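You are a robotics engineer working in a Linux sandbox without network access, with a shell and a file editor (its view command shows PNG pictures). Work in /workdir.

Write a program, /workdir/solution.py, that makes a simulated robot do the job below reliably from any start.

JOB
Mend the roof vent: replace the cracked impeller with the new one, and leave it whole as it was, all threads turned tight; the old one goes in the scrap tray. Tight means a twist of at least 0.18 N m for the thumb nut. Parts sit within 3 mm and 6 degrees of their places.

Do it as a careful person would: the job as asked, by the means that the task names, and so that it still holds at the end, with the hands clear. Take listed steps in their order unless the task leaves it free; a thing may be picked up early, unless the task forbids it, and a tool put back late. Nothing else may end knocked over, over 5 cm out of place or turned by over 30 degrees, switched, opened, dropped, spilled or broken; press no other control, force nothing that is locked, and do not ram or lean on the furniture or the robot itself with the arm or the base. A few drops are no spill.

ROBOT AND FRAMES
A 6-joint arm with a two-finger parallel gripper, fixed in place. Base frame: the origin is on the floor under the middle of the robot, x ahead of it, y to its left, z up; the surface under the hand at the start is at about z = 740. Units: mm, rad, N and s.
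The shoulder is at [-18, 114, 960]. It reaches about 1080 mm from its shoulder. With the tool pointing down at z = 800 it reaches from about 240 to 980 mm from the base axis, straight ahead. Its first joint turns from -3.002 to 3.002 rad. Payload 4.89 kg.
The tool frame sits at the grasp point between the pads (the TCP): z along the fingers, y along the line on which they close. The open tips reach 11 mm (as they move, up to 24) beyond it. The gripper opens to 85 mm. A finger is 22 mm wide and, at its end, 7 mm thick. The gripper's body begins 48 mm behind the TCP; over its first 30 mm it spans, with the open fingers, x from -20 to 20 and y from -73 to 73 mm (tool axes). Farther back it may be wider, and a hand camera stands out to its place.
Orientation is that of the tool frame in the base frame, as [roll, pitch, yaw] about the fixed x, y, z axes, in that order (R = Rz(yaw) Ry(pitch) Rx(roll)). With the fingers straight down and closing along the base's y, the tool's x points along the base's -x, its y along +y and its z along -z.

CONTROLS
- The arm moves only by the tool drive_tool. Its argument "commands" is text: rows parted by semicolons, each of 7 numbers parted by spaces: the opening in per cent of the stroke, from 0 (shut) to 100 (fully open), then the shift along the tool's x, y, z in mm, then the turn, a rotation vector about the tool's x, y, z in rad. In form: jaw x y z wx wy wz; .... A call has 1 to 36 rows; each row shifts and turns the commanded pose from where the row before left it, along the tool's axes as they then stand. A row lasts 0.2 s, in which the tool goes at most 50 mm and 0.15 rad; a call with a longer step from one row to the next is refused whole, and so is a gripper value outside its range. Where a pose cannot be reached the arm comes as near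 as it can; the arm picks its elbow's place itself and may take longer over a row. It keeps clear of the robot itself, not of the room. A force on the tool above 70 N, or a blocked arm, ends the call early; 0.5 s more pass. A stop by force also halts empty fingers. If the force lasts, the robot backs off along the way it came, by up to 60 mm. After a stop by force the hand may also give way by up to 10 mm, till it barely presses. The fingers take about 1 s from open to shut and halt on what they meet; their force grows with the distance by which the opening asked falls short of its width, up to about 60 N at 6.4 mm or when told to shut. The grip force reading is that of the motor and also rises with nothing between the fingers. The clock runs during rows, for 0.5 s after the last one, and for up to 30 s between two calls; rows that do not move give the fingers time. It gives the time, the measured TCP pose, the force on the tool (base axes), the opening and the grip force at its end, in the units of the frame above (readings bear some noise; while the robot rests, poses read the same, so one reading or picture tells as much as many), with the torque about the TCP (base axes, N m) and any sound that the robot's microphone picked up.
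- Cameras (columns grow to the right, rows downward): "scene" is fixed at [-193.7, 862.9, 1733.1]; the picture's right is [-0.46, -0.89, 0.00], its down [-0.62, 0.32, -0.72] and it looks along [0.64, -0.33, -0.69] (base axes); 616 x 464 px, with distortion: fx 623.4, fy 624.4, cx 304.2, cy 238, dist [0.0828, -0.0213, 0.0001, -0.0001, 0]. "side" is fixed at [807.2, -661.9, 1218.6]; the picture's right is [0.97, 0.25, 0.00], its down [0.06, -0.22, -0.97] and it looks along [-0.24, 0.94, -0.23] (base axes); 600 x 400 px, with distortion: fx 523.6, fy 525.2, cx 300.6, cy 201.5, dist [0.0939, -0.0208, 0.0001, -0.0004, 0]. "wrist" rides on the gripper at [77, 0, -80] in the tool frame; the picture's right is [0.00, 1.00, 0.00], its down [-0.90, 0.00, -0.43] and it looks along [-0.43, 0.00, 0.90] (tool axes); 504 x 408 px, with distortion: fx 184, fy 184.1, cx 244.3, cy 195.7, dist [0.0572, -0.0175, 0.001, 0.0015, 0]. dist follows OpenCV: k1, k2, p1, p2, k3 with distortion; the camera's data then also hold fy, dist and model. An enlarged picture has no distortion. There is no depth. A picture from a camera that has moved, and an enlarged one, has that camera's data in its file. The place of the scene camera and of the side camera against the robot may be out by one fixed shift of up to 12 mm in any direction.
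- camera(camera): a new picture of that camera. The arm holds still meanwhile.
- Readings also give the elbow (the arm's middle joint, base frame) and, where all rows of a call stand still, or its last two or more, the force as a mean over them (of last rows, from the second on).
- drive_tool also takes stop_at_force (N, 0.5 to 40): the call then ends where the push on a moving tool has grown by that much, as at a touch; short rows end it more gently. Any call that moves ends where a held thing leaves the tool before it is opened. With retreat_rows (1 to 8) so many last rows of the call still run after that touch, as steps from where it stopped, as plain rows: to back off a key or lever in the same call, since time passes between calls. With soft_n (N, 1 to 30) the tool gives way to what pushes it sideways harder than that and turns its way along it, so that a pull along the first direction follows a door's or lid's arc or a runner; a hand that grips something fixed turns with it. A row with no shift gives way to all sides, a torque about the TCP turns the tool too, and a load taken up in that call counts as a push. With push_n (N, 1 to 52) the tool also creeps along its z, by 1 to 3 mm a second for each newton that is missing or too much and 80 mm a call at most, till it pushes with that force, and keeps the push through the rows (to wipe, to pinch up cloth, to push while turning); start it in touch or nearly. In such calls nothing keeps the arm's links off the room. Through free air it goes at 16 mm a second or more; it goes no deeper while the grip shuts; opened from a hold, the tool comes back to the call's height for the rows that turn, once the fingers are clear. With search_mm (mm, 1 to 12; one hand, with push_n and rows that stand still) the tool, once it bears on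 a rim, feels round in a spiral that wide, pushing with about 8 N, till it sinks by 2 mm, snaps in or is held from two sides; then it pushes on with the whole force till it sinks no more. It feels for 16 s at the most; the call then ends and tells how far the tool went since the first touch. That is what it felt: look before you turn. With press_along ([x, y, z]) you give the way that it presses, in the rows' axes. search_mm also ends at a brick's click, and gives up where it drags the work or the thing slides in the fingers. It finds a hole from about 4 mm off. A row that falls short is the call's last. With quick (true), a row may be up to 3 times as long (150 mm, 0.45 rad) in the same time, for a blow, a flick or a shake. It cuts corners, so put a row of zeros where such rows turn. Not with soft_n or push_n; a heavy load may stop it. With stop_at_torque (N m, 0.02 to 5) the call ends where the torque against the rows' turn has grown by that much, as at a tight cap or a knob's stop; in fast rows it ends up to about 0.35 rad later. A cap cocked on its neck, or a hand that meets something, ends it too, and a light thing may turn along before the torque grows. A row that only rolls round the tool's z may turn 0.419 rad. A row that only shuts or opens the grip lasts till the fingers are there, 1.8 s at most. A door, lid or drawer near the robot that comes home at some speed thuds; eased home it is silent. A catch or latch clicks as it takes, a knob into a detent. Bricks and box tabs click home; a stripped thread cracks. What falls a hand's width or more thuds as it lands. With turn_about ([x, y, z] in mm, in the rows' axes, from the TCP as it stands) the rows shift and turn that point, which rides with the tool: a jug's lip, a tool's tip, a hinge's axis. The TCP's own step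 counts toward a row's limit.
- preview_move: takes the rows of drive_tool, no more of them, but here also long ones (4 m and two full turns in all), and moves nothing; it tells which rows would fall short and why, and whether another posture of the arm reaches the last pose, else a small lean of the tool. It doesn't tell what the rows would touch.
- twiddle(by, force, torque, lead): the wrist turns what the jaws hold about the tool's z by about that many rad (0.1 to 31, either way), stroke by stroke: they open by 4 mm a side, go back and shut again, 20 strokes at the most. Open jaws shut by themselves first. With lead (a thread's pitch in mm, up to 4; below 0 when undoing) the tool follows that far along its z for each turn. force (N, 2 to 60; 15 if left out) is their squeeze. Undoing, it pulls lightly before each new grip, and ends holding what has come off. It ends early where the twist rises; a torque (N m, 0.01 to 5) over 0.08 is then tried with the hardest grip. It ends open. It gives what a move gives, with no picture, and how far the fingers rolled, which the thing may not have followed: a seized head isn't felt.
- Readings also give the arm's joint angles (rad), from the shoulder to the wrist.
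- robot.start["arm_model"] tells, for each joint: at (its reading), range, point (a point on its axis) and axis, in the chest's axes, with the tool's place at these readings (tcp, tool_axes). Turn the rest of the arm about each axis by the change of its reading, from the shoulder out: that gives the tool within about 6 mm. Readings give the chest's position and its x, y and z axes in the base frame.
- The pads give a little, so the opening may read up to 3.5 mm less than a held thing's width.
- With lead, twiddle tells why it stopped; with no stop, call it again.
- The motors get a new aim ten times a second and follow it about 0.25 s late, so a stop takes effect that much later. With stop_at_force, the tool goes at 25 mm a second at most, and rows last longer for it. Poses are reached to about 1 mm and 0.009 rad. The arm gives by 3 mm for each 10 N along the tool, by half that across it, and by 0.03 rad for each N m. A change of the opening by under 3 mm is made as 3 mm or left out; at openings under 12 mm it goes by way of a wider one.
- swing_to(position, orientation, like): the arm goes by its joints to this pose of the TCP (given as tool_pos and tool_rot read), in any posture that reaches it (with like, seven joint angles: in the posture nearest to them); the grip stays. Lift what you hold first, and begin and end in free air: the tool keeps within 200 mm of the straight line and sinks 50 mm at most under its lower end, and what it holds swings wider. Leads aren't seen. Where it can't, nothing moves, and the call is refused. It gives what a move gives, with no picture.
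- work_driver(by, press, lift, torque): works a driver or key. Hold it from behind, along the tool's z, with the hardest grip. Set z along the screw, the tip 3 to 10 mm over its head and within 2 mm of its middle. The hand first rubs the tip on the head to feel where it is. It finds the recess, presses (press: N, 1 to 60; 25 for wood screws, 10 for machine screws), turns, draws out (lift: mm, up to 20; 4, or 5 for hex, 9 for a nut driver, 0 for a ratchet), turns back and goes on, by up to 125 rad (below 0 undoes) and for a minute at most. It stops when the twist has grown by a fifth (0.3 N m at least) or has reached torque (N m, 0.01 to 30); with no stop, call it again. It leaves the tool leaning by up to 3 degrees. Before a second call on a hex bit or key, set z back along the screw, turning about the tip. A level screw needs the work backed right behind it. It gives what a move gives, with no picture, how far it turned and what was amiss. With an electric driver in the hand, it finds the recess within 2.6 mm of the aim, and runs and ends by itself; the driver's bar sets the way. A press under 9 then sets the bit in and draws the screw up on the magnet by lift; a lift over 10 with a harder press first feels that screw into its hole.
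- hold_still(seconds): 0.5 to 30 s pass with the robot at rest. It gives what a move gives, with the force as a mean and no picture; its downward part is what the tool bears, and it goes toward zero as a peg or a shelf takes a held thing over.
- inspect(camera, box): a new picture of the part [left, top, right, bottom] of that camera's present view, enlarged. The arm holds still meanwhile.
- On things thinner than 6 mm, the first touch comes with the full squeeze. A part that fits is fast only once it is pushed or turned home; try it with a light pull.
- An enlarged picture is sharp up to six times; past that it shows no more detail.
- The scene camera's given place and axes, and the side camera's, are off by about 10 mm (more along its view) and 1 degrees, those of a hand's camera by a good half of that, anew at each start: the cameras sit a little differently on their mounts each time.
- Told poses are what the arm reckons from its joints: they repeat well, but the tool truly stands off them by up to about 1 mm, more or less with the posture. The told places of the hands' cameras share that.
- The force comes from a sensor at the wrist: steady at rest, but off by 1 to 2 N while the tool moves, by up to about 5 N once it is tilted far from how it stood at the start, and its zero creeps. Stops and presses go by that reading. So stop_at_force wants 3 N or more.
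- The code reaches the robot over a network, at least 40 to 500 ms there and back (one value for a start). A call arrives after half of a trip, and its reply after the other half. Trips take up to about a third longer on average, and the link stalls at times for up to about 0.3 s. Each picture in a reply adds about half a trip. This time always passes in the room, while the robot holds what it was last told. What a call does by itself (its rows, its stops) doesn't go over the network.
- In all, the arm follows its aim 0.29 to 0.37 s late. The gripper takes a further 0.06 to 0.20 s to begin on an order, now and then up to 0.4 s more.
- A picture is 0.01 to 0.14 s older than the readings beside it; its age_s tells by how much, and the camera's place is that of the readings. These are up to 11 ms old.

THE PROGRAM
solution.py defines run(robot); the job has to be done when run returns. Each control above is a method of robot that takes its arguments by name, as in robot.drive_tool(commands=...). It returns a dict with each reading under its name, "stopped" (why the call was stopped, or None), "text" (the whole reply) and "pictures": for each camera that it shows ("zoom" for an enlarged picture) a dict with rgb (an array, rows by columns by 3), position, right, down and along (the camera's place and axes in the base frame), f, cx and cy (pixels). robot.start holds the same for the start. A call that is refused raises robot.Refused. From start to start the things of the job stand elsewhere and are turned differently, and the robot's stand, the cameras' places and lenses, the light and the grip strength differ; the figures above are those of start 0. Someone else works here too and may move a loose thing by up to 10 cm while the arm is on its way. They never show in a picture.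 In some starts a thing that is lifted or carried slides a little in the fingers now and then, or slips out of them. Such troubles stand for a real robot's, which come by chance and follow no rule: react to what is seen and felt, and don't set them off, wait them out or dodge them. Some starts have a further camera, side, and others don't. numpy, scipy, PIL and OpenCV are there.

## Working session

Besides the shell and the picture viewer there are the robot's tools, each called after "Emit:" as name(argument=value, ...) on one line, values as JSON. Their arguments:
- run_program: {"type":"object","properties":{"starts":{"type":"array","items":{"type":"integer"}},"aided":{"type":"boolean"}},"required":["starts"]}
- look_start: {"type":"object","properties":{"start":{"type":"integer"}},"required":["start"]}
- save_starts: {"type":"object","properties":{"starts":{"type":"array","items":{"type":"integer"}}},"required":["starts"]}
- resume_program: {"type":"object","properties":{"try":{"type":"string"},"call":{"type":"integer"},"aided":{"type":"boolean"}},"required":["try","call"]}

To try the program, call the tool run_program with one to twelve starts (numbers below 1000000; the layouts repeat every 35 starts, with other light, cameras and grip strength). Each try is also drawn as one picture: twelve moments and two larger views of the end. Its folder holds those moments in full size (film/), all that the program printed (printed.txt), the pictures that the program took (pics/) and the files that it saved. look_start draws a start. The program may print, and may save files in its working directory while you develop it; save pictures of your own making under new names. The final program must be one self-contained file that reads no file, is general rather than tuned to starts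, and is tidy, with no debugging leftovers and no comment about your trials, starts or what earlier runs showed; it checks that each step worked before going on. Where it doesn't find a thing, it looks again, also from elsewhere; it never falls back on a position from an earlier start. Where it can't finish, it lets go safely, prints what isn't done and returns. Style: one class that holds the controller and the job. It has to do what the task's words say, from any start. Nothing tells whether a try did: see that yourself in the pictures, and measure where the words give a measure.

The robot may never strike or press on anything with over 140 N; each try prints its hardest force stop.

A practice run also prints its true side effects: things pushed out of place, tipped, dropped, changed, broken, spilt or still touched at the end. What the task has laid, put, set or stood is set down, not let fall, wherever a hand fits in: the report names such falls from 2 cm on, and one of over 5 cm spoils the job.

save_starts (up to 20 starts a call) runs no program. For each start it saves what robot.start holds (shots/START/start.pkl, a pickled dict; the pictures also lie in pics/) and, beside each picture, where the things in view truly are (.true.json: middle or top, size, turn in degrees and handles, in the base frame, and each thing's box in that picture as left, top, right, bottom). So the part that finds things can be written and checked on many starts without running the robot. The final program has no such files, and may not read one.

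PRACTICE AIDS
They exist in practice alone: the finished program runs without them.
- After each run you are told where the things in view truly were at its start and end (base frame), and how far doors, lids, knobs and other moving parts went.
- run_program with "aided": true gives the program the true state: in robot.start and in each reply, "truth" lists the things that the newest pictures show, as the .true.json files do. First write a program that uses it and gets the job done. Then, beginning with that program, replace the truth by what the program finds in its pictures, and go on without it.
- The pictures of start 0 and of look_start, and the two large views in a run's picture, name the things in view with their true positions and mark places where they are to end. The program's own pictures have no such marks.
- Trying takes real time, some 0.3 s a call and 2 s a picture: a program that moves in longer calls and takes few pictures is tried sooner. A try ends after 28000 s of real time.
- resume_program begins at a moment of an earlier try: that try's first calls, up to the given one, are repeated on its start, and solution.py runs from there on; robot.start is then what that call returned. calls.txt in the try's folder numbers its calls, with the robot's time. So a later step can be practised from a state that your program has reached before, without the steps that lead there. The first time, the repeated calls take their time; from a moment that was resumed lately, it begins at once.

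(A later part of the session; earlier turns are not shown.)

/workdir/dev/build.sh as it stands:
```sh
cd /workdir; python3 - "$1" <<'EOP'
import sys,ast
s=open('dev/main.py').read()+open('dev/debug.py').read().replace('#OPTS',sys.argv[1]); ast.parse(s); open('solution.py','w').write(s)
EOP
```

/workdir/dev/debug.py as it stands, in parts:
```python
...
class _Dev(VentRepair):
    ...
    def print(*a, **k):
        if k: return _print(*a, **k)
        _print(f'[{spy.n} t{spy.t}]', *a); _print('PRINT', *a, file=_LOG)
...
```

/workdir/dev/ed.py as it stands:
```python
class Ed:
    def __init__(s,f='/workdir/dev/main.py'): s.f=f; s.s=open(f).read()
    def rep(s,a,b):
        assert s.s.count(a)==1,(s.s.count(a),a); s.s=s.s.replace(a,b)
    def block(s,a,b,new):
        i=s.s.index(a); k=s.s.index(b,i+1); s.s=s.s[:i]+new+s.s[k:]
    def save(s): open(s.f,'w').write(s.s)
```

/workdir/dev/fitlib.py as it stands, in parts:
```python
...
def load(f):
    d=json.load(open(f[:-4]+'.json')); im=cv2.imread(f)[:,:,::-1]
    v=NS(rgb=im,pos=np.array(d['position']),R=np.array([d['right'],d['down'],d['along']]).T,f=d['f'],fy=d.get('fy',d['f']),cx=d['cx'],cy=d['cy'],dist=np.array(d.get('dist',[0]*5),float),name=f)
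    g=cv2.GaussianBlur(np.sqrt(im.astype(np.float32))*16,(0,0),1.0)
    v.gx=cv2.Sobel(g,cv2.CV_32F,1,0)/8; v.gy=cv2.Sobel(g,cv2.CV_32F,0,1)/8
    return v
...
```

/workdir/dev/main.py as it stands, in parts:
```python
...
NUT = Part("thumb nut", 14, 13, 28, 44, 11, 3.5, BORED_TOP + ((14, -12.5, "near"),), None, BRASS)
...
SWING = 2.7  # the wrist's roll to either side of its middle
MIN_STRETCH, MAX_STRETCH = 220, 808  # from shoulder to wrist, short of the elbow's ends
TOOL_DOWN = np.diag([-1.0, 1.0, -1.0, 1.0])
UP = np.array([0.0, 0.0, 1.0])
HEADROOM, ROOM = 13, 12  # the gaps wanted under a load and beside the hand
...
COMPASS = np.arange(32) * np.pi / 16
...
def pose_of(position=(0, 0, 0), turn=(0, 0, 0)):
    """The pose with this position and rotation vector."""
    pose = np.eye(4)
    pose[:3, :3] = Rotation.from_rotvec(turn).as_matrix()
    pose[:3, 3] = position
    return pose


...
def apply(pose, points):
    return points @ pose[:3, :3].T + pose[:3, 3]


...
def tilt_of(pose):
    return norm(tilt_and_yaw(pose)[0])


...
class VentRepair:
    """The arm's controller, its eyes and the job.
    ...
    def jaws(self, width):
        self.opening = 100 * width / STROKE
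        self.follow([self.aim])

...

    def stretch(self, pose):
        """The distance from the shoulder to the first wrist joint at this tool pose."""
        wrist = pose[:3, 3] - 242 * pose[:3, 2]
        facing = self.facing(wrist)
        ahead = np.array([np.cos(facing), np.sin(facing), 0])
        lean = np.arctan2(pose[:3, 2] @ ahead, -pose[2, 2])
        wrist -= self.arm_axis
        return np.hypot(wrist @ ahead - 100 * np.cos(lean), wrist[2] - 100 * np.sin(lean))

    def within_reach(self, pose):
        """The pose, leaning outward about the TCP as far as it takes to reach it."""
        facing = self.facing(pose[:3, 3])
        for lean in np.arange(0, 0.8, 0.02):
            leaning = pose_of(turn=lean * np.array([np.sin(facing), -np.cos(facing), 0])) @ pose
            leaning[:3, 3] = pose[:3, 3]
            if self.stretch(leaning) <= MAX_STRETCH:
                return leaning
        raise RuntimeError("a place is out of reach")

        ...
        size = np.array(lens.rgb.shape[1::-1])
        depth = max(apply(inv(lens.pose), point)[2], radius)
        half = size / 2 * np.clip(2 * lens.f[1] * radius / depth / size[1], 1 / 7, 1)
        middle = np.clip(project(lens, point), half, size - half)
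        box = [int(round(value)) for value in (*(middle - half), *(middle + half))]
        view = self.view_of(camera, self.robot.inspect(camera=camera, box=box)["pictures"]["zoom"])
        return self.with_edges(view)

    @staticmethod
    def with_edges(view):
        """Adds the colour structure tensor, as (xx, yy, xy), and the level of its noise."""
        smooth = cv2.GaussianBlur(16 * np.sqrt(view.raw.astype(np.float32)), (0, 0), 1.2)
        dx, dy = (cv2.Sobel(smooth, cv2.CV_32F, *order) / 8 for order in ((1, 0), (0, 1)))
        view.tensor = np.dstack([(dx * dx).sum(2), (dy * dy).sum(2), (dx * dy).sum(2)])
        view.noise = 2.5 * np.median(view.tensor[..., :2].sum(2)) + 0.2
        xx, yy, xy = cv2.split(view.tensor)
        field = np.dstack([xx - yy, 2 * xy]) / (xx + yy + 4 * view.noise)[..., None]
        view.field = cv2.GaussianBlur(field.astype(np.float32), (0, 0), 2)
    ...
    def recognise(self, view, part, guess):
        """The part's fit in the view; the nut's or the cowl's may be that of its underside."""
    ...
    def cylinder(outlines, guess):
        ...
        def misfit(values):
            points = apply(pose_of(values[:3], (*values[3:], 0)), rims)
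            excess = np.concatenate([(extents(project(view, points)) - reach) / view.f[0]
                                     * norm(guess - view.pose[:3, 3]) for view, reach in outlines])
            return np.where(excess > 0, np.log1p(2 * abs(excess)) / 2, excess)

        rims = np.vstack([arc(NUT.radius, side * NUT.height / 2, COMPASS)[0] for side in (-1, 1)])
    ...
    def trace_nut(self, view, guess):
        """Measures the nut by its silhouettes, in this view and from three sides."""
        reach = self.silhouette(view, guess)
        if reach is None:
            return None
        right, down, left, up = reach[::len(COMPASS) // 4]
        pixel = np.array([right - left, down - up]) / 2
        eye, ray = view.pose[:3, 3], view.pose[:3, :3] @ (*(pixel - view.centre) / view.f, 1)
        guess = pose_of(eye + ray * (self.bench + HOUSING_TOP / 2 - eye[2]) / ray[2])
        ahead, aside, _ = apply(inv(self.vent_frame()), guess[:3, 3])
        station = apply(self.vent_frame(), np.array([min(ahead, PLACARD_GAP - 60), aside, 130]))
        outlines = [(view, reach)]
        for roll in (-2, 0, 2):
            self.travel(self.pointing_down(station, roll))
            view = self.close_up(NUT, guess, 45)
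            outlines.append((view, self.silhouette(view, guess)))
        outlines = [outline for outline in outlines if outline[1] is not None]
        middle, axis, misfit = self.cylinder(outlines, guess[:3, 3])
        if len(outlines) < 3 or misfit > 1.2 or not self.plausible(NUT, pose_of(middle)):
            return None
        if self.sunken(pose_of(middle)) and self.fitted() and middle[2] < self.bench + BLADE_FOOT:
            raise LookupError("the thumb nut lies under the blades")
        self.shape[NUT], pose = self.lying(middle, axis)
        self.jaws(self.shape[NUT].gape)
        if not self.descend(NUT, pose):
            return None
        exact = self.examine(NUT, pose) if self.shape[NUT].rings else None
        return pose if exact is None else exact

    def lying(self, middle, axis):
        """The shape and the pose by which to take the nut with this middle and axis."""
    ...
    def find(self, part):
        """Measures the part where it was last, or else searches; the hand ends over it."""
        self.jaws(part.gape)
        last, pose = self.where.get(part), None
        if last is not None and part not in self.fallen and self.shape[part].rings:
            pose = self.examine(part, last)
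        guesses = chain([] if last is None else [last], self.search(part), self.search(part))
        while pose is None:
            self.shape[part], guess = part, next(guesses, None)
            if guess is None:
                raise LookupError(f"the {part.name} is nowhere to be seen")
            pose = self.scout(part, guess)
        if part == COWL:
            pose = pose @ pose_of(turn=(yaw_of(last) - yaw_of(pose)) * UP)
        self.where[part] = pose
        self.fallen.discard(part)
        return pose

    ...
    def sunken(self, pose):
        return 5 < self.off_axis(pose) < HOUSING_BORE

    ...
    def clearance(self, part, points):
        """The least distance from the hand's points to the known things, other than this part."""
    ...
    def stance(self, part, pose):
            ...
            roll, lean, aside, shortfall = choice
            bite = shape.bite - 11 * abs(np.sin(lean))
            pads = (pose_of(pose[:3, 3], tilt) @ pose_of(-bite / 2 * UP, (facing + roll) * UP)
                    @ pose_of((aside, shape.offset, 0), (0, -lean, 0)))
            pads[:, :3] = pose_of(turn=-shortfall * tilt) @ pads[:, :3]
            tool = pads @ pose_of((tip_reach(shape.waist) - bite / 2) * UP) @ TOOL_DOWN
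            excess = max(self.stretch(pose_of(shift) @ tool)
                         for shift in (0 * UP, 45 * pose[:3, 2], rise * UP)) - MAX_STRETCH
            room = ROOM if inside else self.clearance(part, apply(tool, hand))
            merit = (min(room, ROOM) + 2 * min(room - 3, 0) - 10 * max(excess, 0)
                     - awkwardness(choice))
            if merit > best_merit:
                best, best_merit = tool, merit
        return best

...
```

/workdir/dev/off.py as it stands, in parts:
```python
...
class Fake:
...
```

View /tmp/m.png

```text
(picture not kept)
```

```bash
cd /workdir && cp dev/main.py dev/main_v11.py && awk '/^20[0-9] /{p=1} p' runs/055_start262/log.txt | head -52 | cut -c1-210; tail -3 runs/055_start262/log.txt | cut -c1-250
```

```text
201 t374.2 bring/find/jaws [431.8, 459.6, 1020.0] [-3.14, -0.002, -2.478] F [0.1, 0.2, -0.7] Tz -0.01 w 45.2
202 t377.6 examine/travel/move [403.5, 682.7, 810.8] [-3.138, 0.004, -2.218] F [0.5, -0.2, 0.2] Tz 0.01 w 45.2
  MATCH#34 203 thumb nut wrist held=False guess [403.25 682.58 753.23] -> q 0.94 n 141 [403.25 682.99 752.79] tilt 0.5 yaw -0.0 cpu 0.2 TRUE [403.0, 683.0] 753.0 tilt 0 yaw -25.0
  MATCH#35 203 thumb nut wrist held=False guess [403.25 682.58 753.23] -> q 0.73 n 102 [403.5  683.33 752.05] tilt 2.6 yaw -0.0 cpu 0.3 TRUE [403.0, 683.0] 753.0 tilt 0 yaw -25.0
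  TAKE thumb nut  [403.09 682.8  753.23] tilt 0.0 yaw 0.0
204 t379.6 take/grasp/move [403.5, 682.7, 810.9] [-3.138, 0.004, -2.218] F [0.5, 0.1, 0.1] Tz 0.01 w 45.2
205 t383.7 take/grasp/feel [403.8, 682.5, 766.0] [-3.138, 0.004, -2.218] F [0.3, -0.4, 0.3] Tz 0.0 w 45.2
206 t385.3 grasp/close_on/jaws [403.8, 682.5, 766.0] [-3.14, 0.003, -2.211] F [0.0, -0.2, 0.3] Tz 0.0 w 27.2
  MATCH#36 207 thumb nut wrist held=True guess [403.09 682.8  753.23] -> q 0.89 n 134 [404.26 682.62 752.62] tilt 0.7 yaw 0.0 cpu 0.2 TRUE [404.0, 683.0] 753.0 tilt 0 yaw -24.0
  GRIP thumb nut True pos [-0.33 -0.27 13.38] change [-0.56 -1.04  0.61] rot [ 0.65  0.29 -0.  ]
  OPEN_WAY False dist 163
208 t388.0 lower_onto_vent/travel/move [504.7, 595.0, 864.1] [3.129, 0.007, -2.395] F [0.1, 0.5, 0.3] Tz -0.01 w 0.0 heard: thud stopped in row 8: the held thing left the tool; the commanded pose is now t
PRINT Setback: the thumb nut slipped out of the fingers
209 t389.4 let_go/rise/move [504.6, 595.1, 864.1] [3.133, 0.007, -2.394] F [-0.3, 0.4, -0.2] Tz -0.01 w 0.0
210 t391.2 bring/find/jaws [504.6, 595.1, 864.1] [3.133, 0.007, -2.394] F [-0.5, 0.3, -0.3] Tz -0.01 w 43.5
211 t392.9 scout/travel/move [461.5, 554.5, 940.4] [3.14, 0.003, -2.395] F [0.4, 0.6, -0.9] Tz -0.02 w 43.5
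  MATCH#37 212 thumb nut wrist held=False guess [505.08 595.21 827.2 ] -> None cpu 0.2 TRUE [404.0, 683.0] 753.0 tilt 0 yaw -24.0
  MATCH#38 212 thumb nut wrist held=False guess [505.08 595.21 827.2 ] -> None cpu 0.2 TRUE [404.0, 683.0] 753.0 tilt 0 yaw -24.0
213 t398.4 trace_nut/travel/move [455.7, 656.9, 870.7] [-3.14, -0.002, 1.997] F [0.0, -0.3, 0.2] Tz 0.0 w 43.5
215 t403.6 trace_nut/travel/move [455.6, 657.0, 870.5] [3.141, -0.002, -2.287] F [0.5, 0.7, 0.2] Tz 0.0 w 43.5
217 t408.7 trace_nut/travel/move [455.4, 657.1, 870.6] [3.14, -0.002, -0.291] F [0.7, 0.1, 0.2] Tz -0.01 w 43.5
  CYL#39 218 views 4 mid [-68.35  98.35   7.8 ] tilt 38 misfit 0.39 TRUE [-122.74  107.05    6.8 ] tilt 0
219 t410.2 scout/trace_nut/jaws [455.4, 657.1, 870.6] [3.14, -0.002, -0.291] F [0.3, 0.1, -0.2] Tz -0.01 w 43.5
220 t418.3 descend/travel/move [454.3, 663.6, 870.9] [2.541, -0.105, 2.573] F [-0.2, 0.6, -0.2] Tz -0.06 w 43.5
221 t420.5 descend/travel/move [453.5, 663.8, 870.3] [2.545, -0.313, 2.299] F [-0.5, -0.1, 0.5] Tz -0.05 w 43.5
222 t423.9 trace_nut/descend/feel [453.4, 663.9, 807.1] [2.545, -0.313, 2.299] F [0.1, 0.3, 1.3] Tz -0.02 w 43.5
223 t425.3 examine/travel/move [453.4, 663.8, 807.1] [2.545, -0.313, 2.299] F [-0.2, 0.4, 1.2] Tz -0.03 w 43.5
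  MATCH#40 224 thumb nut wrist held=False guess [456.76 670.64 753.12] -> q 0.58 n 80 [459.15 675.19 752.58] tilt 10.7 yaw -2.2 cpu 0.4 TRUE [404.0, 683.0] 753.0 tilt 0 yaw -24.0
  MATCH#41 224 thumb nut wrist held=False guess [456.76 670.64 753.12] -> q 0.55 n 63 [461.06 675.52 748.77] tilt 10.8 yaw 2.6 cpu 0.3 TRUE [404.0, 683.0] 753.0 tilt 0 yaw -24.0
PRINT Taking the thumb nut again
  TAKE thumb nut  [456.76 670.64 753.12] tilt 38.1 yaw -0.0
225 t427.7 take/grasp/move [442.8, 638.4, 797.7] [2.545, -0.313, 2.299] F [-0.1, 0.7, 0.4] Tz -0.05 w 43.5
226 t430.7 take/grasp/feel [450.1, 655.0, 775.4] [2.545, -0.313, 2.299] F [-0.5, 0.7, 1.7] Tz -0.06 w 43.5 stopped in row 12: the force on the tool changed by as much as was asked; t
PRINT Setback: the fingers met something on their way to the thumb nut
227 t432.4 let_go/rise/move [449.6, 655.0, 861.6] [2.545, -0.313, 2.299] F [-0.6, -0.3, 0.4] Tz -0.07 w 43.5
228 t433.4 bring/find/jaws [449.6, 655.0, 861.4] [2.545, -0.313, 2.299] F [-0.6, -0.1, 0.5] Tz -0.08 w 43.5
229 t438.9 examine/travel/move [447.9, 661.9, 829.7] [2.475, 0.637, 3.066] F [-0.5, 0.1, 0.1] Tz -0.07 w 43.5 the forearm leant on something, up to 77 N hardest press of base, trunk or arm so far: 76 N stops so
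PRINT Setback: the arm was stopped: stopped in row 16: the arm was blocked (forearm on something outside); the commanded pose is now the measured one
230 t440.3 let_go/rise/move [447.7, 661.7, 861.9] [2.475, 0.637, 3.066] F [0.1, -0.1, 0.1] Tz 0.0 w 43.5 hardest press of base, trunk or arm so far: 76 N stops so far: 1
231 t441.3 bring/find/jaws [447.7, 661.7, 862.0] [2.475, 0.637, 3.066] F [-0.1, 0.3, -0.1] Tz -0.07 w 43.5 hardest press of base, trunk or arm so far: 76 N stops so far: 1
232 t444.6 examine/travel/move [446.4, 662.9, 831.7] [2.478, 0.658, 3.086] F [-1.0, -0.4, 0.0] Tz -0.08 w 43.5 the forearm leant on something, up to 72 N hardest press of base, trunk or arm so far: 76 N stops s
PRINT Setback: the arm was stopped: stopped in row 4: the arm was blocked (forearm on something outside); the commanded pose is now the measured one
233 t445.9 let_go/rise/move [446.5, 662.8, 861.6] [2.478, 0.658, 3.086] F [-0.6, -0.6, 0.4] Tz -0.03 w 43.5 hardest press of base, trunk or arm so far: 76 N stops so far: 2
234 t446.9 bring/find/jaws [446.5, 662.8, 861.4] [2.478, 0.658, 3.086] F [-0.5, -0.7, 0.7] Tz -0.02 w 43.5 hardest press of base, trunk or arm so far: 76 N stops so far: 2
235 t449.3 examine/travel/move [444.5, 661.7, 816.2] [2.494, 0.651, 3.095] F [-0.3, -0.6, -0.5] Tz 0.0 w 43.5 the forearm leant on something, up to 24 N hardest press of base, trunk or arm so far: 76 N stops so
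PRINT Setback: the arm was stopped: stopped in row 4: the arm was blocked (forearm on something outside); the commanded pose is now the measured one
236 t450.9 let_go/rise/move [444.4, 661.8, 861.5] [2.497, 0.649, 3.096] F [-1.0, -0.1, 0.4] Tz -0.1 w 43.5 the forearm leant on something, up to 10 N hardest press of base, trunk or arm so far: 76 N stops so fa
237 t451.9 bring/find/jaws [444.4, 661.8, 861.4] [2.497, 0.649, 3.096] F [-1.2, -0.1, 0.3] Tz -0.12 w 43.5 hardest press of base, trunk or arm so far: 76 N stops so far: 3
238 t455.1 examine/travel/move [443.1, 660.8, 827.3] [2.497, 0.649, 3.096] F [0.4, -0.3, -0.5] Tz 0.03 w 43.5 the forearm leant on something, up to 28 N hardest press of base, trunk or arm so far: 76 N stops so
PRINT Setback: the arm was stopped: stopped in row 4: the arm was blocked (forearm on something outside); the commanded pose is now the measured one
239 t456.4 let_go/rise/move [443.1, 660.8, 861.8] [2.497, 0.649, 3.096] F [0.2, 0.6, -0.8] Tz -0.05 w 43.5 hardest press of base, trunk or arm so far: 76 N stops so far: 4
240 t457.4 bring/find/jaws [443.2, 660.8, 861.8] [2.497, 0.649, 3.096] F [-0.1, 0.4, -0.5] Tz -0.07 w 43.5 hardest press of base, trunk or arm so far: 76 N stops so far: 4
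252 t482.4 stand_back/travel/move [431.9, 459.1, 1020.4] [-3.139, 0.0, -2.482] F [0.2, 0.2, -0.6] Tz -0.01 w 43.5 hardest press of base, trunk or arm so far: 76 N stops so far: 8
PRINT Not done: screw the thumb nut tight, snap the cowl on as it was.
TRUTH {'name': 'leaflet', 'centre': [694.0, 759.0, 873.0], 'size': [420.0, 193.0, 265.0], 'yaw': -52.0, 'tilt': 0, 'foot_top_z': [740.0, 1005.0]} [526.74 575.95 740.2 ]
```

```bash
cd /workdir && python - <<'E'
from PIL import Image
im=Image.open('runs/055_start262/film.png'); im.crop((0,400,1280,1000)).save('/tmp/m.png')
E
```

```text
(no output)
```

View /tmp/m.png

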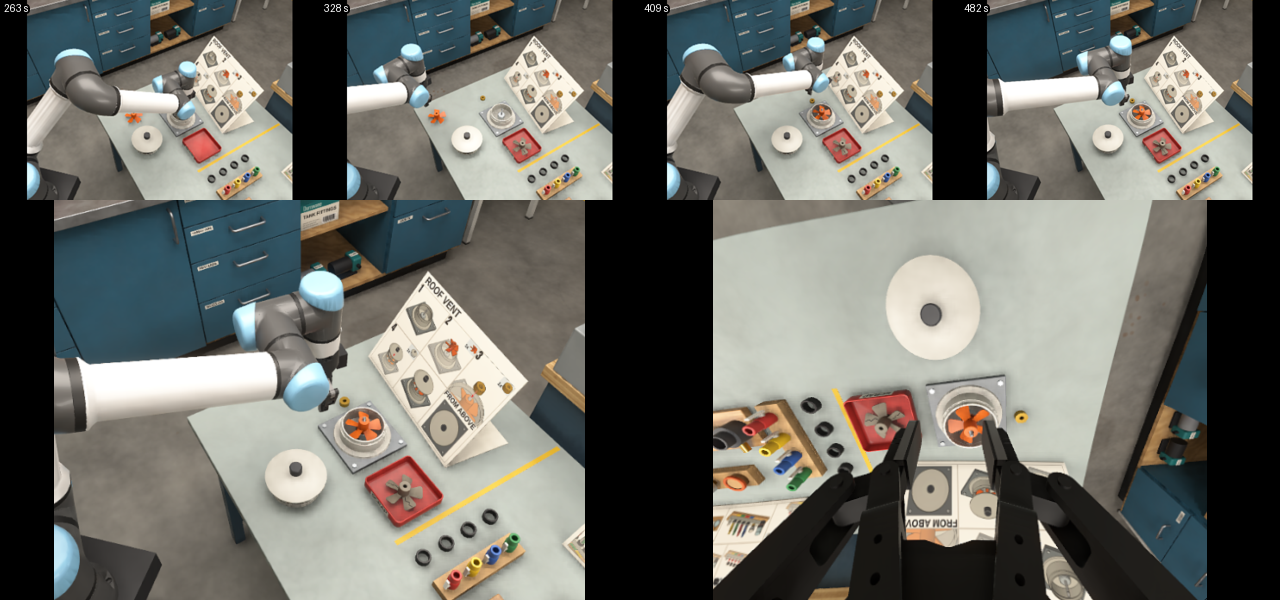

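```bash
cd /workdir && cat > /tmp/c4.py <<'E'
import sys; sys.path.insert(0,'/workdir/dev')
from off import *
d=pickle.load(open('runs/055_start262/c039.pkl','rb')); ims=[]
for v,reach in d['views']:
    v=SimpleNamespace(**v); raw=cv2.imdecode(np.frombuffer(v.png,np.uint8),1); rgb=np.minimum(raw*v.gains,255).astype(np.uint8)
    im=rgb[:,:,::-1].copy(); n=np.c_[np.cos(COMPASS),np.sin(COMPASS)]
    P=np.array([np.linalg.solve(n[[i,(i+1)%32]],reach[[i,(i+1)%32]]) for i in range(32)])
    cv2.polylines(im,[P.round().astype(np.int32)],True,(255,0,255),1); c=np.clip(P.mean(0).astype(int),(110,110),(394,298))
    ims.append(cv2.resize(im[c[1]-110:c[1]+110,c[0]-110:c[0]+110],(300,300)))
cv2.imwrite('/tmp/m.png',np.hstack(ims)); print(d['guess']-d['vent'], len(glob.glob('runs/*/c[0-9]*.pkl')))
E
python /tmp/c4.py
```

```text
[-70.88  81.34  30.  ] 306
```

View /tmp/m.png

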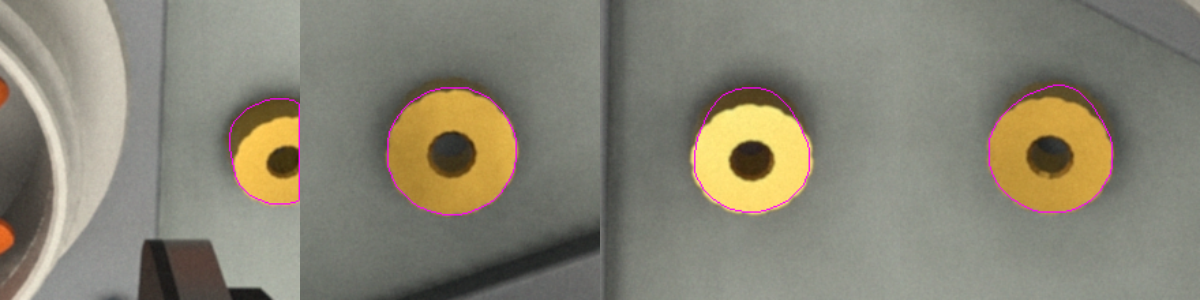

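```bash
cd /workdir && cat > dev/e17.py <<'E'
import sys; sys.path.insert(0,'/workdir/dev')
from ed import Ed
e=Ed()
e.rep('''    @staticmethod
    def cylinder(outlines, guess):''','''    def cylinder(self, outlines, guess):''')
e.rep('''            return np.where(excess > 0, np.log1p(2 * abs(excess)) / 2, excess)
''','''            return np.r_[np.where(excess > 0, np.log1p(2 * abs(excess)) / 2, excess),
                         20 * max(self.bench - 1 - points[:, 2].min(), 0)]
''')
e.rep('''from shoulder to wrist, short of the elbow's ends
''','''from shoulder to wrist, short of the elbow's ends
WRIST_HEIGHT = 160  # with the wrist this far over the bench, the forearm clears all parts
''')
e.block('''    def stretch(self, pose):''','''    def within_reach''','''    def wrist_at(self, pose):
        """How far ahead of the shoulder and above it the first wrist joint is at this tool pose."""
        wrist = pose[:3, 3] - 242 * pose[:3, 2]
        facing = self.facing(wrist)
        ahead = np.array([np.cos(facing), np.sin(facing), 0])
        lean = np.arctan2(pose[:3, 2] @ ahead, -pose[2, 2])
        wrist -= self.arm_axis
        return wrist @ ahead - 100 * np.cos(lean), wrist[2] - 100 * np.sin(lean)

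    def stretch(self, pose):
        return np.hypot(*self.wrist_at(pose))

''')
e.rep('''            room = ROOM if inside else self.clearance(part, apply(tool, hand))
            merit = (min(room, ROOM) + 2 * min(room - 3, 0) - 10 * max(excess, 0)
''','''            droop = self.bench + WRIST_HEIGHT - self.arm_axis[2] - self.wrist_at(tool)[1]
            room = ROOM if inside else self.clearance(part, apply(tool, hand))
            merit = (min(room, ROOM) + 2 * min(room - 3, 0) - 10 * max(excess, droop, 0)
''')
e.rep('''        """Measures the part where it was last, or else searches; the hand ends over it."""
        self.jaws(part.gape)
        last, pose = self.where.get(part), None
        if last is not None and part not in self.fallen and self.shape[part].rings:
''','''        """Measures the part where it stood last, or else searches; the hand ends over it."""
        self.jaws(part.gape)
        last, pose = self.where.get(part), None
        standing = last is not None and tilt_of(last) < 0.12 and self.shape[part].rings
        if standing and part not in self.fallen:
''')
e.save()
E
python dev/e17.py; awk 'length>100' dev/main.py
cat > dev/cyl2.py <<'E'
import sys; sys.path.insert(0,'/workdir/dev')
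from off import *
import main_v11 as O
job=VentRepair(Fake(0)); R=[]
for f in sorted(glob.glob('runs/*/c[0-9]*.pkl')):
    d=pickle.load(open(f,'rb'))
    if len(d['views'])<3: continue
    o=[(SimpleNamespace(**v),r) for v,r in d['views']]; job.bench=d['vent'][2]
    a=O.VentRepair.cylinder(o,d['guess']); b=job.cylinder(o,d['guess']); t=d['truth']
    if t and norm(np.array(t['centre'])-a[0])>15: t=None
    ta,tb=(np.degrees(np.arccos(x[1][2])) for x in (a,b)); tt=t and min(t['tilt'],180-t['tilt'])
    if t: R.append((abs(ta-tt),abs(tb-tt),norm(a[0]-t['centre']),norm(b[0]-t['centre'])))
    if abs(ta-tb)>6 or norm(a[0]-b[0])>1.5: print(f[5:],f'tilt {ta:.0f}->{tb:.0f} true {tt} z {a[0][2]-job.bench:.1f}->{b[0][2]-job.bench:.1f} misfit {a[2]:.2f}->{b[2]:.2f}')
print(len(R)); print(np.percentile(R,[50,90,97,100],axis=0))
E
time python dev/cyl2.py
```

```text
028_start128/c023.pkl tilt 85->85 true 90 z 11.9->13.5 misfit 0.48->0.44
028_start128/c038.pkl tilt 87->85 true 90 z 11.8->13.5 misfit 0.59->0.65
028_start129/c032.pkl tilt 85->83 true 90 z 12.0->13.7 misfit 0.56->0.58
031_start132/c034.pkl tilt 86->88 true 90 z 11.4->13.2 misfit 0.39->0.48
031_start132/c060.pkl tilt 88->90 true 90 z 11.4->12.9 misfit 0.48->0.50
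031_start134/c103.pkl tilt 87->89 true 90 z 11.6->13.1 misfit 0.31->0.41
031_start135/c021.pkl tilt 65->66 true None z 8.4->14.4 misfit 1.13->1.04
031_start135/c079.pkl tilt 86->86 true 90 z 12.6->13.7 misfit 0.56->0.54
031_start137/c037.pkl tilt 89->89 true 90 z 11.3->13.2 misfit 0.53->0.52
031_start140/c028.pkl tilt 87->87 true 90 z 11.5->13.3 misfit 0.51->0.50
033_start159/c040.pkl tilt 14->2 true None z 6.4->6.0 misfit 0.45->0.42
034_start166/c037.pkl tilt 29->0 true 0 z 5.9->5.5 misfit 0.33->0.43
035_start176/c037.pkl tilt 21->50 true None z 5.4->14.9 misfit 0.42->0.69
040_start201/c023.pkl tilt 86->88 true 90 z 11.9->13.2 misfit 0.39->0.41
040_start202/c023.pkl tilt 83->84 true 90 z 11.7->13.6 misfit 0.57->0.55
040_start202/c032.pkl tilt 83->83 true 90 z 11.9->13.7 misfit 0.64->0.69
043_start219/c034.pkl tilt 15->0 true 0 z 5.4->5.5 misfit 0.42->0.50
043_start219/c041.pkl tilt 17->11 true 0 z 5.5->8.1 misfit 0.47->0.59
043_start222/c034.pkl tilt 32->0 true 0 z 6.2->5.5 misfit 0.38->0.42
046_start219/c044.pkl tilt 87->86 true 90 z 12.2->13.4 misfit 0.48->0.54
046_start219/c071.pkl tilt 86->87 true 90 z 11.8->13.3 misfit 0.40->0.43
046_start226/c050.pkl tilt 15->0 true 0 z 4.8->5.5 misfit 0.52->0.55
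046_start226/c133.pkl tilt 86->88 true 90 z 11.8->13.3 misfit 0.42->0.46
046_start230/c076.pkl tilt 88->89 true 90 z 11.4->13.1 misfit 0.37->0.43
046_start230/c102.pkl tilt 88->89 true 90 z 11.4->13.1 misfit 0.37->0.44
049_start239/c035.pkl tilt 10->0 true None z 5.0->5.5 misfit 0.35->0.45
055_start262/c039.pkl tilt 38->4 true None z 7.8->6.5 misfit 0.39->0.46
257
[[ 3.27  3.    2.03  1.72]
 [22.4  20.54  3.14  3.07]
 [50.89 50.89  6.01  6.01]
 [60.35 60.35 12.57 12.57]]
real	3m31.217s
user	3m29.767s
sys	0m0.157s
```

```bash
cd /workdir && cat > /tmp/c5.py <<'E'
import sys; sys.path.insert(0,'/workdir/dev')
from off import *
import main as M
job=VentRepair(Fake(0)); ls=M.least_squares
def spy(*a,**k):
    s=ls(*a,**k); out.append((round(s.cost,1),round(np.degrees(norm(s.x[3:]))),round(s.x[2]-job.bench,1))); return s
M.least_squares=spy
for f in ('035_start176/c037','043_start219/c041','055_start262/c039'):
    d=pickle.load(open(f'runs/{f}.pkl','rb')); o=[(SimpleNamespace(**v),r) for v,r in d['views']]; job.bench=d['vent'][2]; out=[]
    job.cylinder(o,d['guess']); print(f,[tuple(map(float,x)) for x in sorted(out)])
E
python /tmp/c5.py; grep -A14 "CYL#37" runs/035_start176/log.txt | grep "MATCH\|CYL\|TAKE" | cut -c1-170
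```

```text
035_start176/c037 [(20.8, 50.0, 14.9), (20.9, 50.0, 14.9), (21.9, 17.0, 9.4), (21.9, 23.0, 10.4), (21.9, 23.0, 10.4), (21.9, 45.0, 13.5), (22.0, 43.0, 13.4), (22.2, 41.0, 13.1), (22.2, 41.0, 13.1)]
043_start219/c041 [(26.8, 11.0, 8.1), (26.8, 11.0, 8.1), (26.8, 11.0, 8.1), (27.5, 26.0, 10.9), (27.5, 27.0, 11.1), (28.7, 155.0, 10.7), (29.0, 41.0, 13.1), (29.3, 49.0, 13.8), (29.3, 61.0, 15.7)]
055_start262/c039 [(14.3, 3.0, 6.3), (14.3, 3.0, 6.3), (14.3, 3.0, 6.3), (14.3, 3.0, 6.3), (14.3, 3.0, 6.3), (14.3, 11.0, 8.1), (14.3, 11.0, 8.1), (14.3, 176.0, 6.5), (17.8, 157.0, 10.4)]
  CYL#37 198 views 4 mid [ -70.36 -175.38    5.43] tilt 21 misfit 0.42 None
  MATCH#38 206 thumb nut wrist held=False guess [420.54 435.13 752.11] -> q 0.88 n 135 [421.89 436.88 754.03] tilt 0.5 yaw -0.5 cpu 0.2 None
  MATCH#39 206 thumb nut wrist held=False guess [420.54 435.13 752.11] -> q 0.73 n 105 [421.98 437.56 754.74] tilt 2.1 yaw -0.5 cpu 0.3 None
  TAKE thumb nut  [421.87 436.58 753.63] tilt 0.0 yaw 0.0
  MATCH#40 210 thumb nut wrist held=True guess [421.87 436.58 753.63] -> None cpu 0.3 None
```

```bash
cd /workdir && cat > dev/cyl3.py <<'E'
import sys; sys.path.insert(0,'/workdir/dev')
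from off import *
from collections import Counter
job=VentRepair(Fake(0)); C=Counter(); job.in_sight=lambda view,p: np.ones(p.shape[:-1],bool)
for f in sorted(glob.glob('runs/*/c[0-9]*.pkl')):
    d=pickle.load(open(f,'rb'))
    if len(d['views'])<3: continue
    job.vent=d['vent']; job.bench=d['vent'][2]; mid,axis,_=d['result']
    if job.sunken(pose_of(mid)): continue
    v=SimpleNamespace(**d['views'][-1][0]); v.raw=cv2.imdecode(np.frombuffer(v.png,np.uint8),1); v.rgb=np.minimum(v.raw*getattr(v,'gains',1.),255).astype(np.uint8)
    fit=job.recognise(job.with_edges(v),NUT,pose_of(mid)); t=d['truth']
    if t and norm(np.array(t['centre'])-mid)>15: t=None
    tt=min(t['tilt'],180-t['tilt']) if t else None
    flat=bool(fit and fit.quality>0.7 and tilt_of(fit.pose)<0.2)
    kind='?' if tt is None else 'flat' if tt<12 else 'edge' if tt>70 else 'askew'
    C[kind,flat]+=1
    if kind!='edge' or fit: print(f[5:],kind,tt,f'cyl {np.degrees(np.arccos(axis[2])):.0f}',fit and f'q {fit.quality:.2f} tilt {np.degrees(tilt_of(fit.pose)):.0f} z {fit.pose[2,3]-job.bench:.0f}')
print(C)
E
python dev/cyl3.py | tail -42
```

```text
027_start124/c136.pkl ? None cyl 14 None
027_start124/c141.pkl ? None cyl 5 None
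027_start124/c180.pkl ? None cyl 43 q 0.56 tilt 20 z 33
027_start124/c235.pkl ? None cyl 7 None
027_start124/c240.pkl ? None cyl 15 q 0.55 tilt 26 z 53
027_start124/c291.pkl ? None cyl 14 None
027_start124/c296.pkl ? None cyl 1 None
027_start124/c307.pkl ? None cyl 11 None
027_start124/c362.pkl ? None cyl 15 q 0.61 tilt 19 z 27
027_start124/c461.pkl ? None cyl 7 None
027_start124/c466.pkl ? None cyl 2 None
027_start124/c477.pkl ? None cyl 14 q 0.57 tilt 29 z 47
027_start124/c520.pkl ? None cyl 1 None
027_start124/c525.pkl ? None cyl 4 None
027_start127/c128.pkl ? None cyl 50 None
027_start127/c250.pkl ? None cyl 23 None
027_start127/c311.pkl ? None cyl 49 None
031_start134/c108.pkl ? None cyl 33 None
031_start135/c084.pkl ? None cyl 12 q 0.84 tilt 1 z 11
031_start138/c072.pkl ? None cyl 0 None
031_start138/c147.pkl ? None cyl 5 None
033_start155/c024.pkl ? None cyl 88 None
033_start159/c040.pkl ? None cyl 14 q 0.92 tilt 1 z 11
034_start166/c037.pkl flat 0 cyl 29 q 0.78 tilt 18 z 9
035_start176/c037.pkl ? None cyl 21 q 0.91 tilt 1 z 11
041_start211/c034.pkl ? None cyl 87 None
041_start211/c043.pkl ? None cyl 87 None
043_start219/c034.pkl flat 0 cyl 15 q 0.81 tilt 3 z 10
043_start219/c041.pkl flat 0 cyl 17 q 0.88 tilt 1 z 11
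043_start222/c034.pkl flat 0 cyl 32 q 0.89 tilt 1 z 11
043_start222/c044.pkl ? None cyl 3 q 0.89 tilt 1 z 13
043_start222/c051.pkl ? None cyl 6 q 0.85 tilt 1 z 13
046_start226/c050.pkl flat 0 cyl 15 q 0.88 tilt 18 z 7
049_start239/c035.pkl ? None cyl 10 q 0.82 tilt 1 z 11
055_start262/c039.pkl ? None cyl 38 q 0.93 tilt 1 z 12
Counter({('edge', False): 63, ('?', False): 23, ('?', True): 7, ('flat', True): 3, ('flat', False): 2})
```

```bash
cd /workdir && cat > dev/e18.py <<'E'
import sys; sys.path.insert(0,'/workdir/dev')
from ed import Ed
e=Ed()
e.rep('''        self.shape[NUT], pose = self.lying(middle, axis)
''','''        fit = not self.sunken(pose_of(middle)) and self.recognise(view, NUT, pose_of(middle))
        if fit and fit.quality > 0.7:  # where a face shows, its edges tell the tilt better
            self.shape[NUT], pose = fit.model, fit.pose
        else:
            self.shape[NUT], pose = self.lying(middle, axis)
''')
e.save()
E
python dev/e18.py; awk 'length>100' dev/main.py; cp dev/main.py dev/main_v12.py; grep -n "^def \|STEPS\b" dev/debug.py | cut -c1-70 | tail -14; sed -n '/^def upright/,/^def [a-z_]*(/p' dev/debug.py | cut -c1-200 | head -24; sh dev/build.sh "EXP='rescue'; PHASE=2; MAXDROP=3; STATIC=(70,135); SALT=11"
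```

```text
165:        j.story.clear(); left = [n in STEPS]
178:        if n in STEPS or not ok: print('   ', ok, ''.join(j.story)
179:        if not ok or n == max(STEPS): break
181:def routes(j, spy):
211:def _dump(j, view, tag, truth):
215:def _fling(j, spy):
231:def upviews(j, spy):
240:def upright(j, spy):
257:def _open_way(s, goal):
260:def _resumed_start(robot):
264:def resumed(j, spy):
268:def resumed_cowl(j, spy):
273:def posts(j, spy):
280:def twisted(j, spy):
def upright(j, spy):
    global print
    loud = print
    def quiet(*a, **k): _log('PRINT', *a); j.story.append('[' + ' '.join(map(str, a))[9:50] + ']' if 'Setback' in str(a[0]) else '')
    j.find_vent(); j.survey(NUT)
    for n in range(MAXDROP):
        t = _fling(j, spy)
        if not t: break
        j.story.clear(); print = quiet; _log('==== RESCUE', spy.n)
        survey, j.survey = j.survey, lambda p: None
        try: j.bring(COWL, j.park, j.parked); ok = True
        except (RuntimeError, LookupError) as e: ok = False; j.story.append(str(e))
        j.survey = survey; print = loud; t = _truth(j, spy, 'cowl')
        print('   ', ok, ''.join(j.story)[:200], t and t['tilt'])
        if not ok: break
    j.withdraw()
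_ow = VentRepair.open_way
def _open_way(s, goal):
```

Emit:
run_program(starts=[262,263,264,265,266], aided=true)

```text
start 262: the program ran to its end; ended at 877 s after 530 calls; force stops 0; side effects: none; picture: runs/056_start262/film.png
truly, at the start (base frame, mm): new impeller middle [286.0, 524.0, 759.0], turned 40.0 degrees; vent cowl middle [527.0, 577.0, 831.0], turned -45.0 degrees; cracked impeller middle [528.0, 576.0, 795.0], turned -45.0 degrees; scrap top [654.0, 435.0, 744.0], turned -45.0 degrees
truly, at the end (base frame, mm): new impeller middle [308.0, 546.0, 759.0], turned 38.0 degrees; thumb nut middle [129.0, 471.0, 754.0], turned 8.0 degrees; vent cowl middle [403.0, 381.0, 782.0], turned -45.0 degrees; cracked impeller middle [656.0, 432.0, 763.0], turned -60.0 degrees; scrap top [654.0, 435.0, 744.0], turned -45.0 degrees; scrap tray middle [654.0, 435.0, 755.0], turned -45.0 degrees; lock collar middle [721.0, 283.0, 748.0], turned -45.0 degrees; leaflet middle [694.0, 759.0, 873.0], turned -52.0 degrees
[126 t231.3] Setback: the thumb nut slipped out of the fingers
[210 t389.6] DROP thumb nut 98 -> r 131 z 6 tilt 180
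[307 t598.2]     True U^[thumb nut slipped out]E_U_E_ 0
[324 t626.7] DROP thumb nut 74 -> r 411 z 14 tilt 90
[528 t865.5]     False [thumb nut is nowhere ]wnut is nowhere to be seen 90

start 263: the program ran to its end; ended at 556 s after 256 calls; force stops 0; side effects: rv nut on the floor; picture: runs/056_start263/film.png
truly, at the start (base frame, mm): new impeller middle [503.0, 812.0, 759.0], turned 122.0 degrees; vent cowl middle [597.0, 647.0, 831.0], turned -45.0 degrees; cracked impeller middle [598.0, 646.0, 795.0], turned -45.0 degrees; scrap top [725.0, 506.0, 744.0], turned -45.0 degrees
truly, at the end (base frame, mm): new impeller middle [597.0, 649.0, 795.0], turned 99.0 degrees; thumb nut middle [-1.0, 1719.0, 14.0], turned -41.0 degrees; vent cowl middle [474.0, 452.0, 782.0], turned -45.0 degrees; cracked impeller middle [728.0, 503.0, 763.0], turned -57.0 degrees; scrap top [725.0, 506.0, 744.0], turned -45.0 degrees; scrap tray middle [725.0, 506.0, 755.0], turned -45.0 degrees; lock collar middle [792.0, 354.0, 748.0], turned -45.0 degrees
[125 t263.5] Setback: the thumb nut slipped out of the fingers
[133 t280.4] Taking the thumb nut again
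[163 t362.0] Taking the thumb nut again
[254 t551.9] DROP thumb nut 112 -> r 1228 z -726 tilt 90

start 264: the program ran to its end; ended at 741 s after 393 calls; force stops 0; side effects: rv cowl is still touched; picture: runs/056_start264/film.png
truly, at the start (base frame, mm): new impeller middle [431.0, 769.0, 759.0], turned -136.0 degrees; vent cowl middle [527.0, 576.0, 831.0], turned -45.0 degrees; cracked impeller middle [528.0, 575.0, 795.0], turned -45.0 degrees; scrap top [654.0, 435.0, 744.0], turned -45.0 degrees
truly, at the end (base frame, mm): new impeller middle [526.0, 575.0, 795.0], turned -118.0 degrees; thumb nut middle [372.0, 437.0, 747.0], turned -106.0 degrees; vent cowl middle [404.0, 369.0, 782.0], turned -45.0 degrees; cracked impeller middle [656.0, 432.0, 763.0], turned -60.0 degrees; scrap top [654.0, 435.0, 744.0], turned -45.0 degrees; scrap tray middle [654.0, 435.0, 755.0], turned -45.0 degrees; lock collar middle [768.0, 330.0, 748.0], turned -45.0 degrees; leaflet middle [756.0, 678.0, 873.0], turned -52.0 degrees
[205 t367.5] DROP thumb nut 114 -> r 158 z 6 tilt 180
[263 t499.8]     True U^E_ 0
[280 t528.3] DROP thumb nut 96 -> r 209 z 7 tilt 0
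[361 t673.0]     True  0
CRASH AttributeError("'NoneType' object has no attribute 'height'") ['rescue', '_drop', 'underside']

start 265: the program ran to its end; ended at 759 s after 458 calls; force stops 0; side effects: none; picture: runs/056_start265/film.png
truly, at the start (base frame, mm): new impeller middle [436.0, 768.0, 759.0], turned -18.0 degrees; vent cowl middle [598.0, 647.0, 831.0], turned -45.0 degrees; cracked impeller middle [598.0, 646.0, 795.0], turned -45.0 degrees; scrap top [725.0, 506.0, 744.0], turned -45.0 degrees
truly, at the end (base frame, mm): new impeller middle [366.0, 732.0, 759.0], turned -6.0 degrees; thumb nut middle [522.0, 501.0, 747.0], turned -13.0 degrees; vent cowl middle [462.0, 460.0, 782.0], turned -45.0 degrees; cracked impeller middle [727.0, 502.0, 763.0], turned -58.0 degrees; scrap top [725.0, 506.0, 744.0], turned -45.0 degrees; scrap tray middle [725.0, 506.0, 755.0], turned -45.0 degrees; lock collar middle [792.0, 354.0, 748.0], turned -45.0 degrees
[201 t392.4] DROP thumb nut 103 -> r 164 z 7 tilt 0
[456 t750.7]     False [thumb nut is nowhere ]w[new impeller slipped ]nut is nowhere to be seen 0

start 266: the program ran to its end; ended at 620 s after 339 calls; force stops 0; side effects: none; picture: runs/056_start266/film.png
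truly, at the start (base frame, mm): new impeller middle [544.0, 712.0, 759.0], turned -81.0 degrees; vent cowl middle [633.0, 541.0, 831.0], turned -45.0 degrees; cracked impeller middle [634.0, 540.0, 795.0], turned -45.0 degrees; scrap top [760.0, 400.0, 744.0], turned -45.0 degrees; scrap tray middle [760.0, 400.0, 755.0], turned -45.0 degrees
truly, at the end (base frame, mm): new impeller middle [633.0, 540.0, 795.0], turned -118.0 degrees; thumb nut middle [580.0, 426.0, 747.0], turned 73.0 degrees; vent cowl middle [493.0, 354.0, 782.0], turned -44.0 degrees; cracked impeller middle [762.0, 396.0, 763.0], turned -58.0 degrees; scrap top [760.0, 400.0, 744.0], turned -45.0 degrees; scrap tray middle [760.0, 400.0, 755.0], turned -45.0 degrees; lock collar middle [827.0, 247.0, 748.0], turned -45.0 degrees
[121 t215.7] Setback: the thumb nut slipped out of the fingers
[202 t358.1] DROP thumb nut 93 -> r 168 z 6 tilt 180
[281 t521.1]     True U^E_ 0
[298 t552.7] DROP thumb nut 127 -> r 128 z 7 tilt 0
[309 t570.2]     True  0
[326 t597.6] DROP thumb nut 84 -> r 127 z 7 tilt 0
[337 t615.5]     True  0
```

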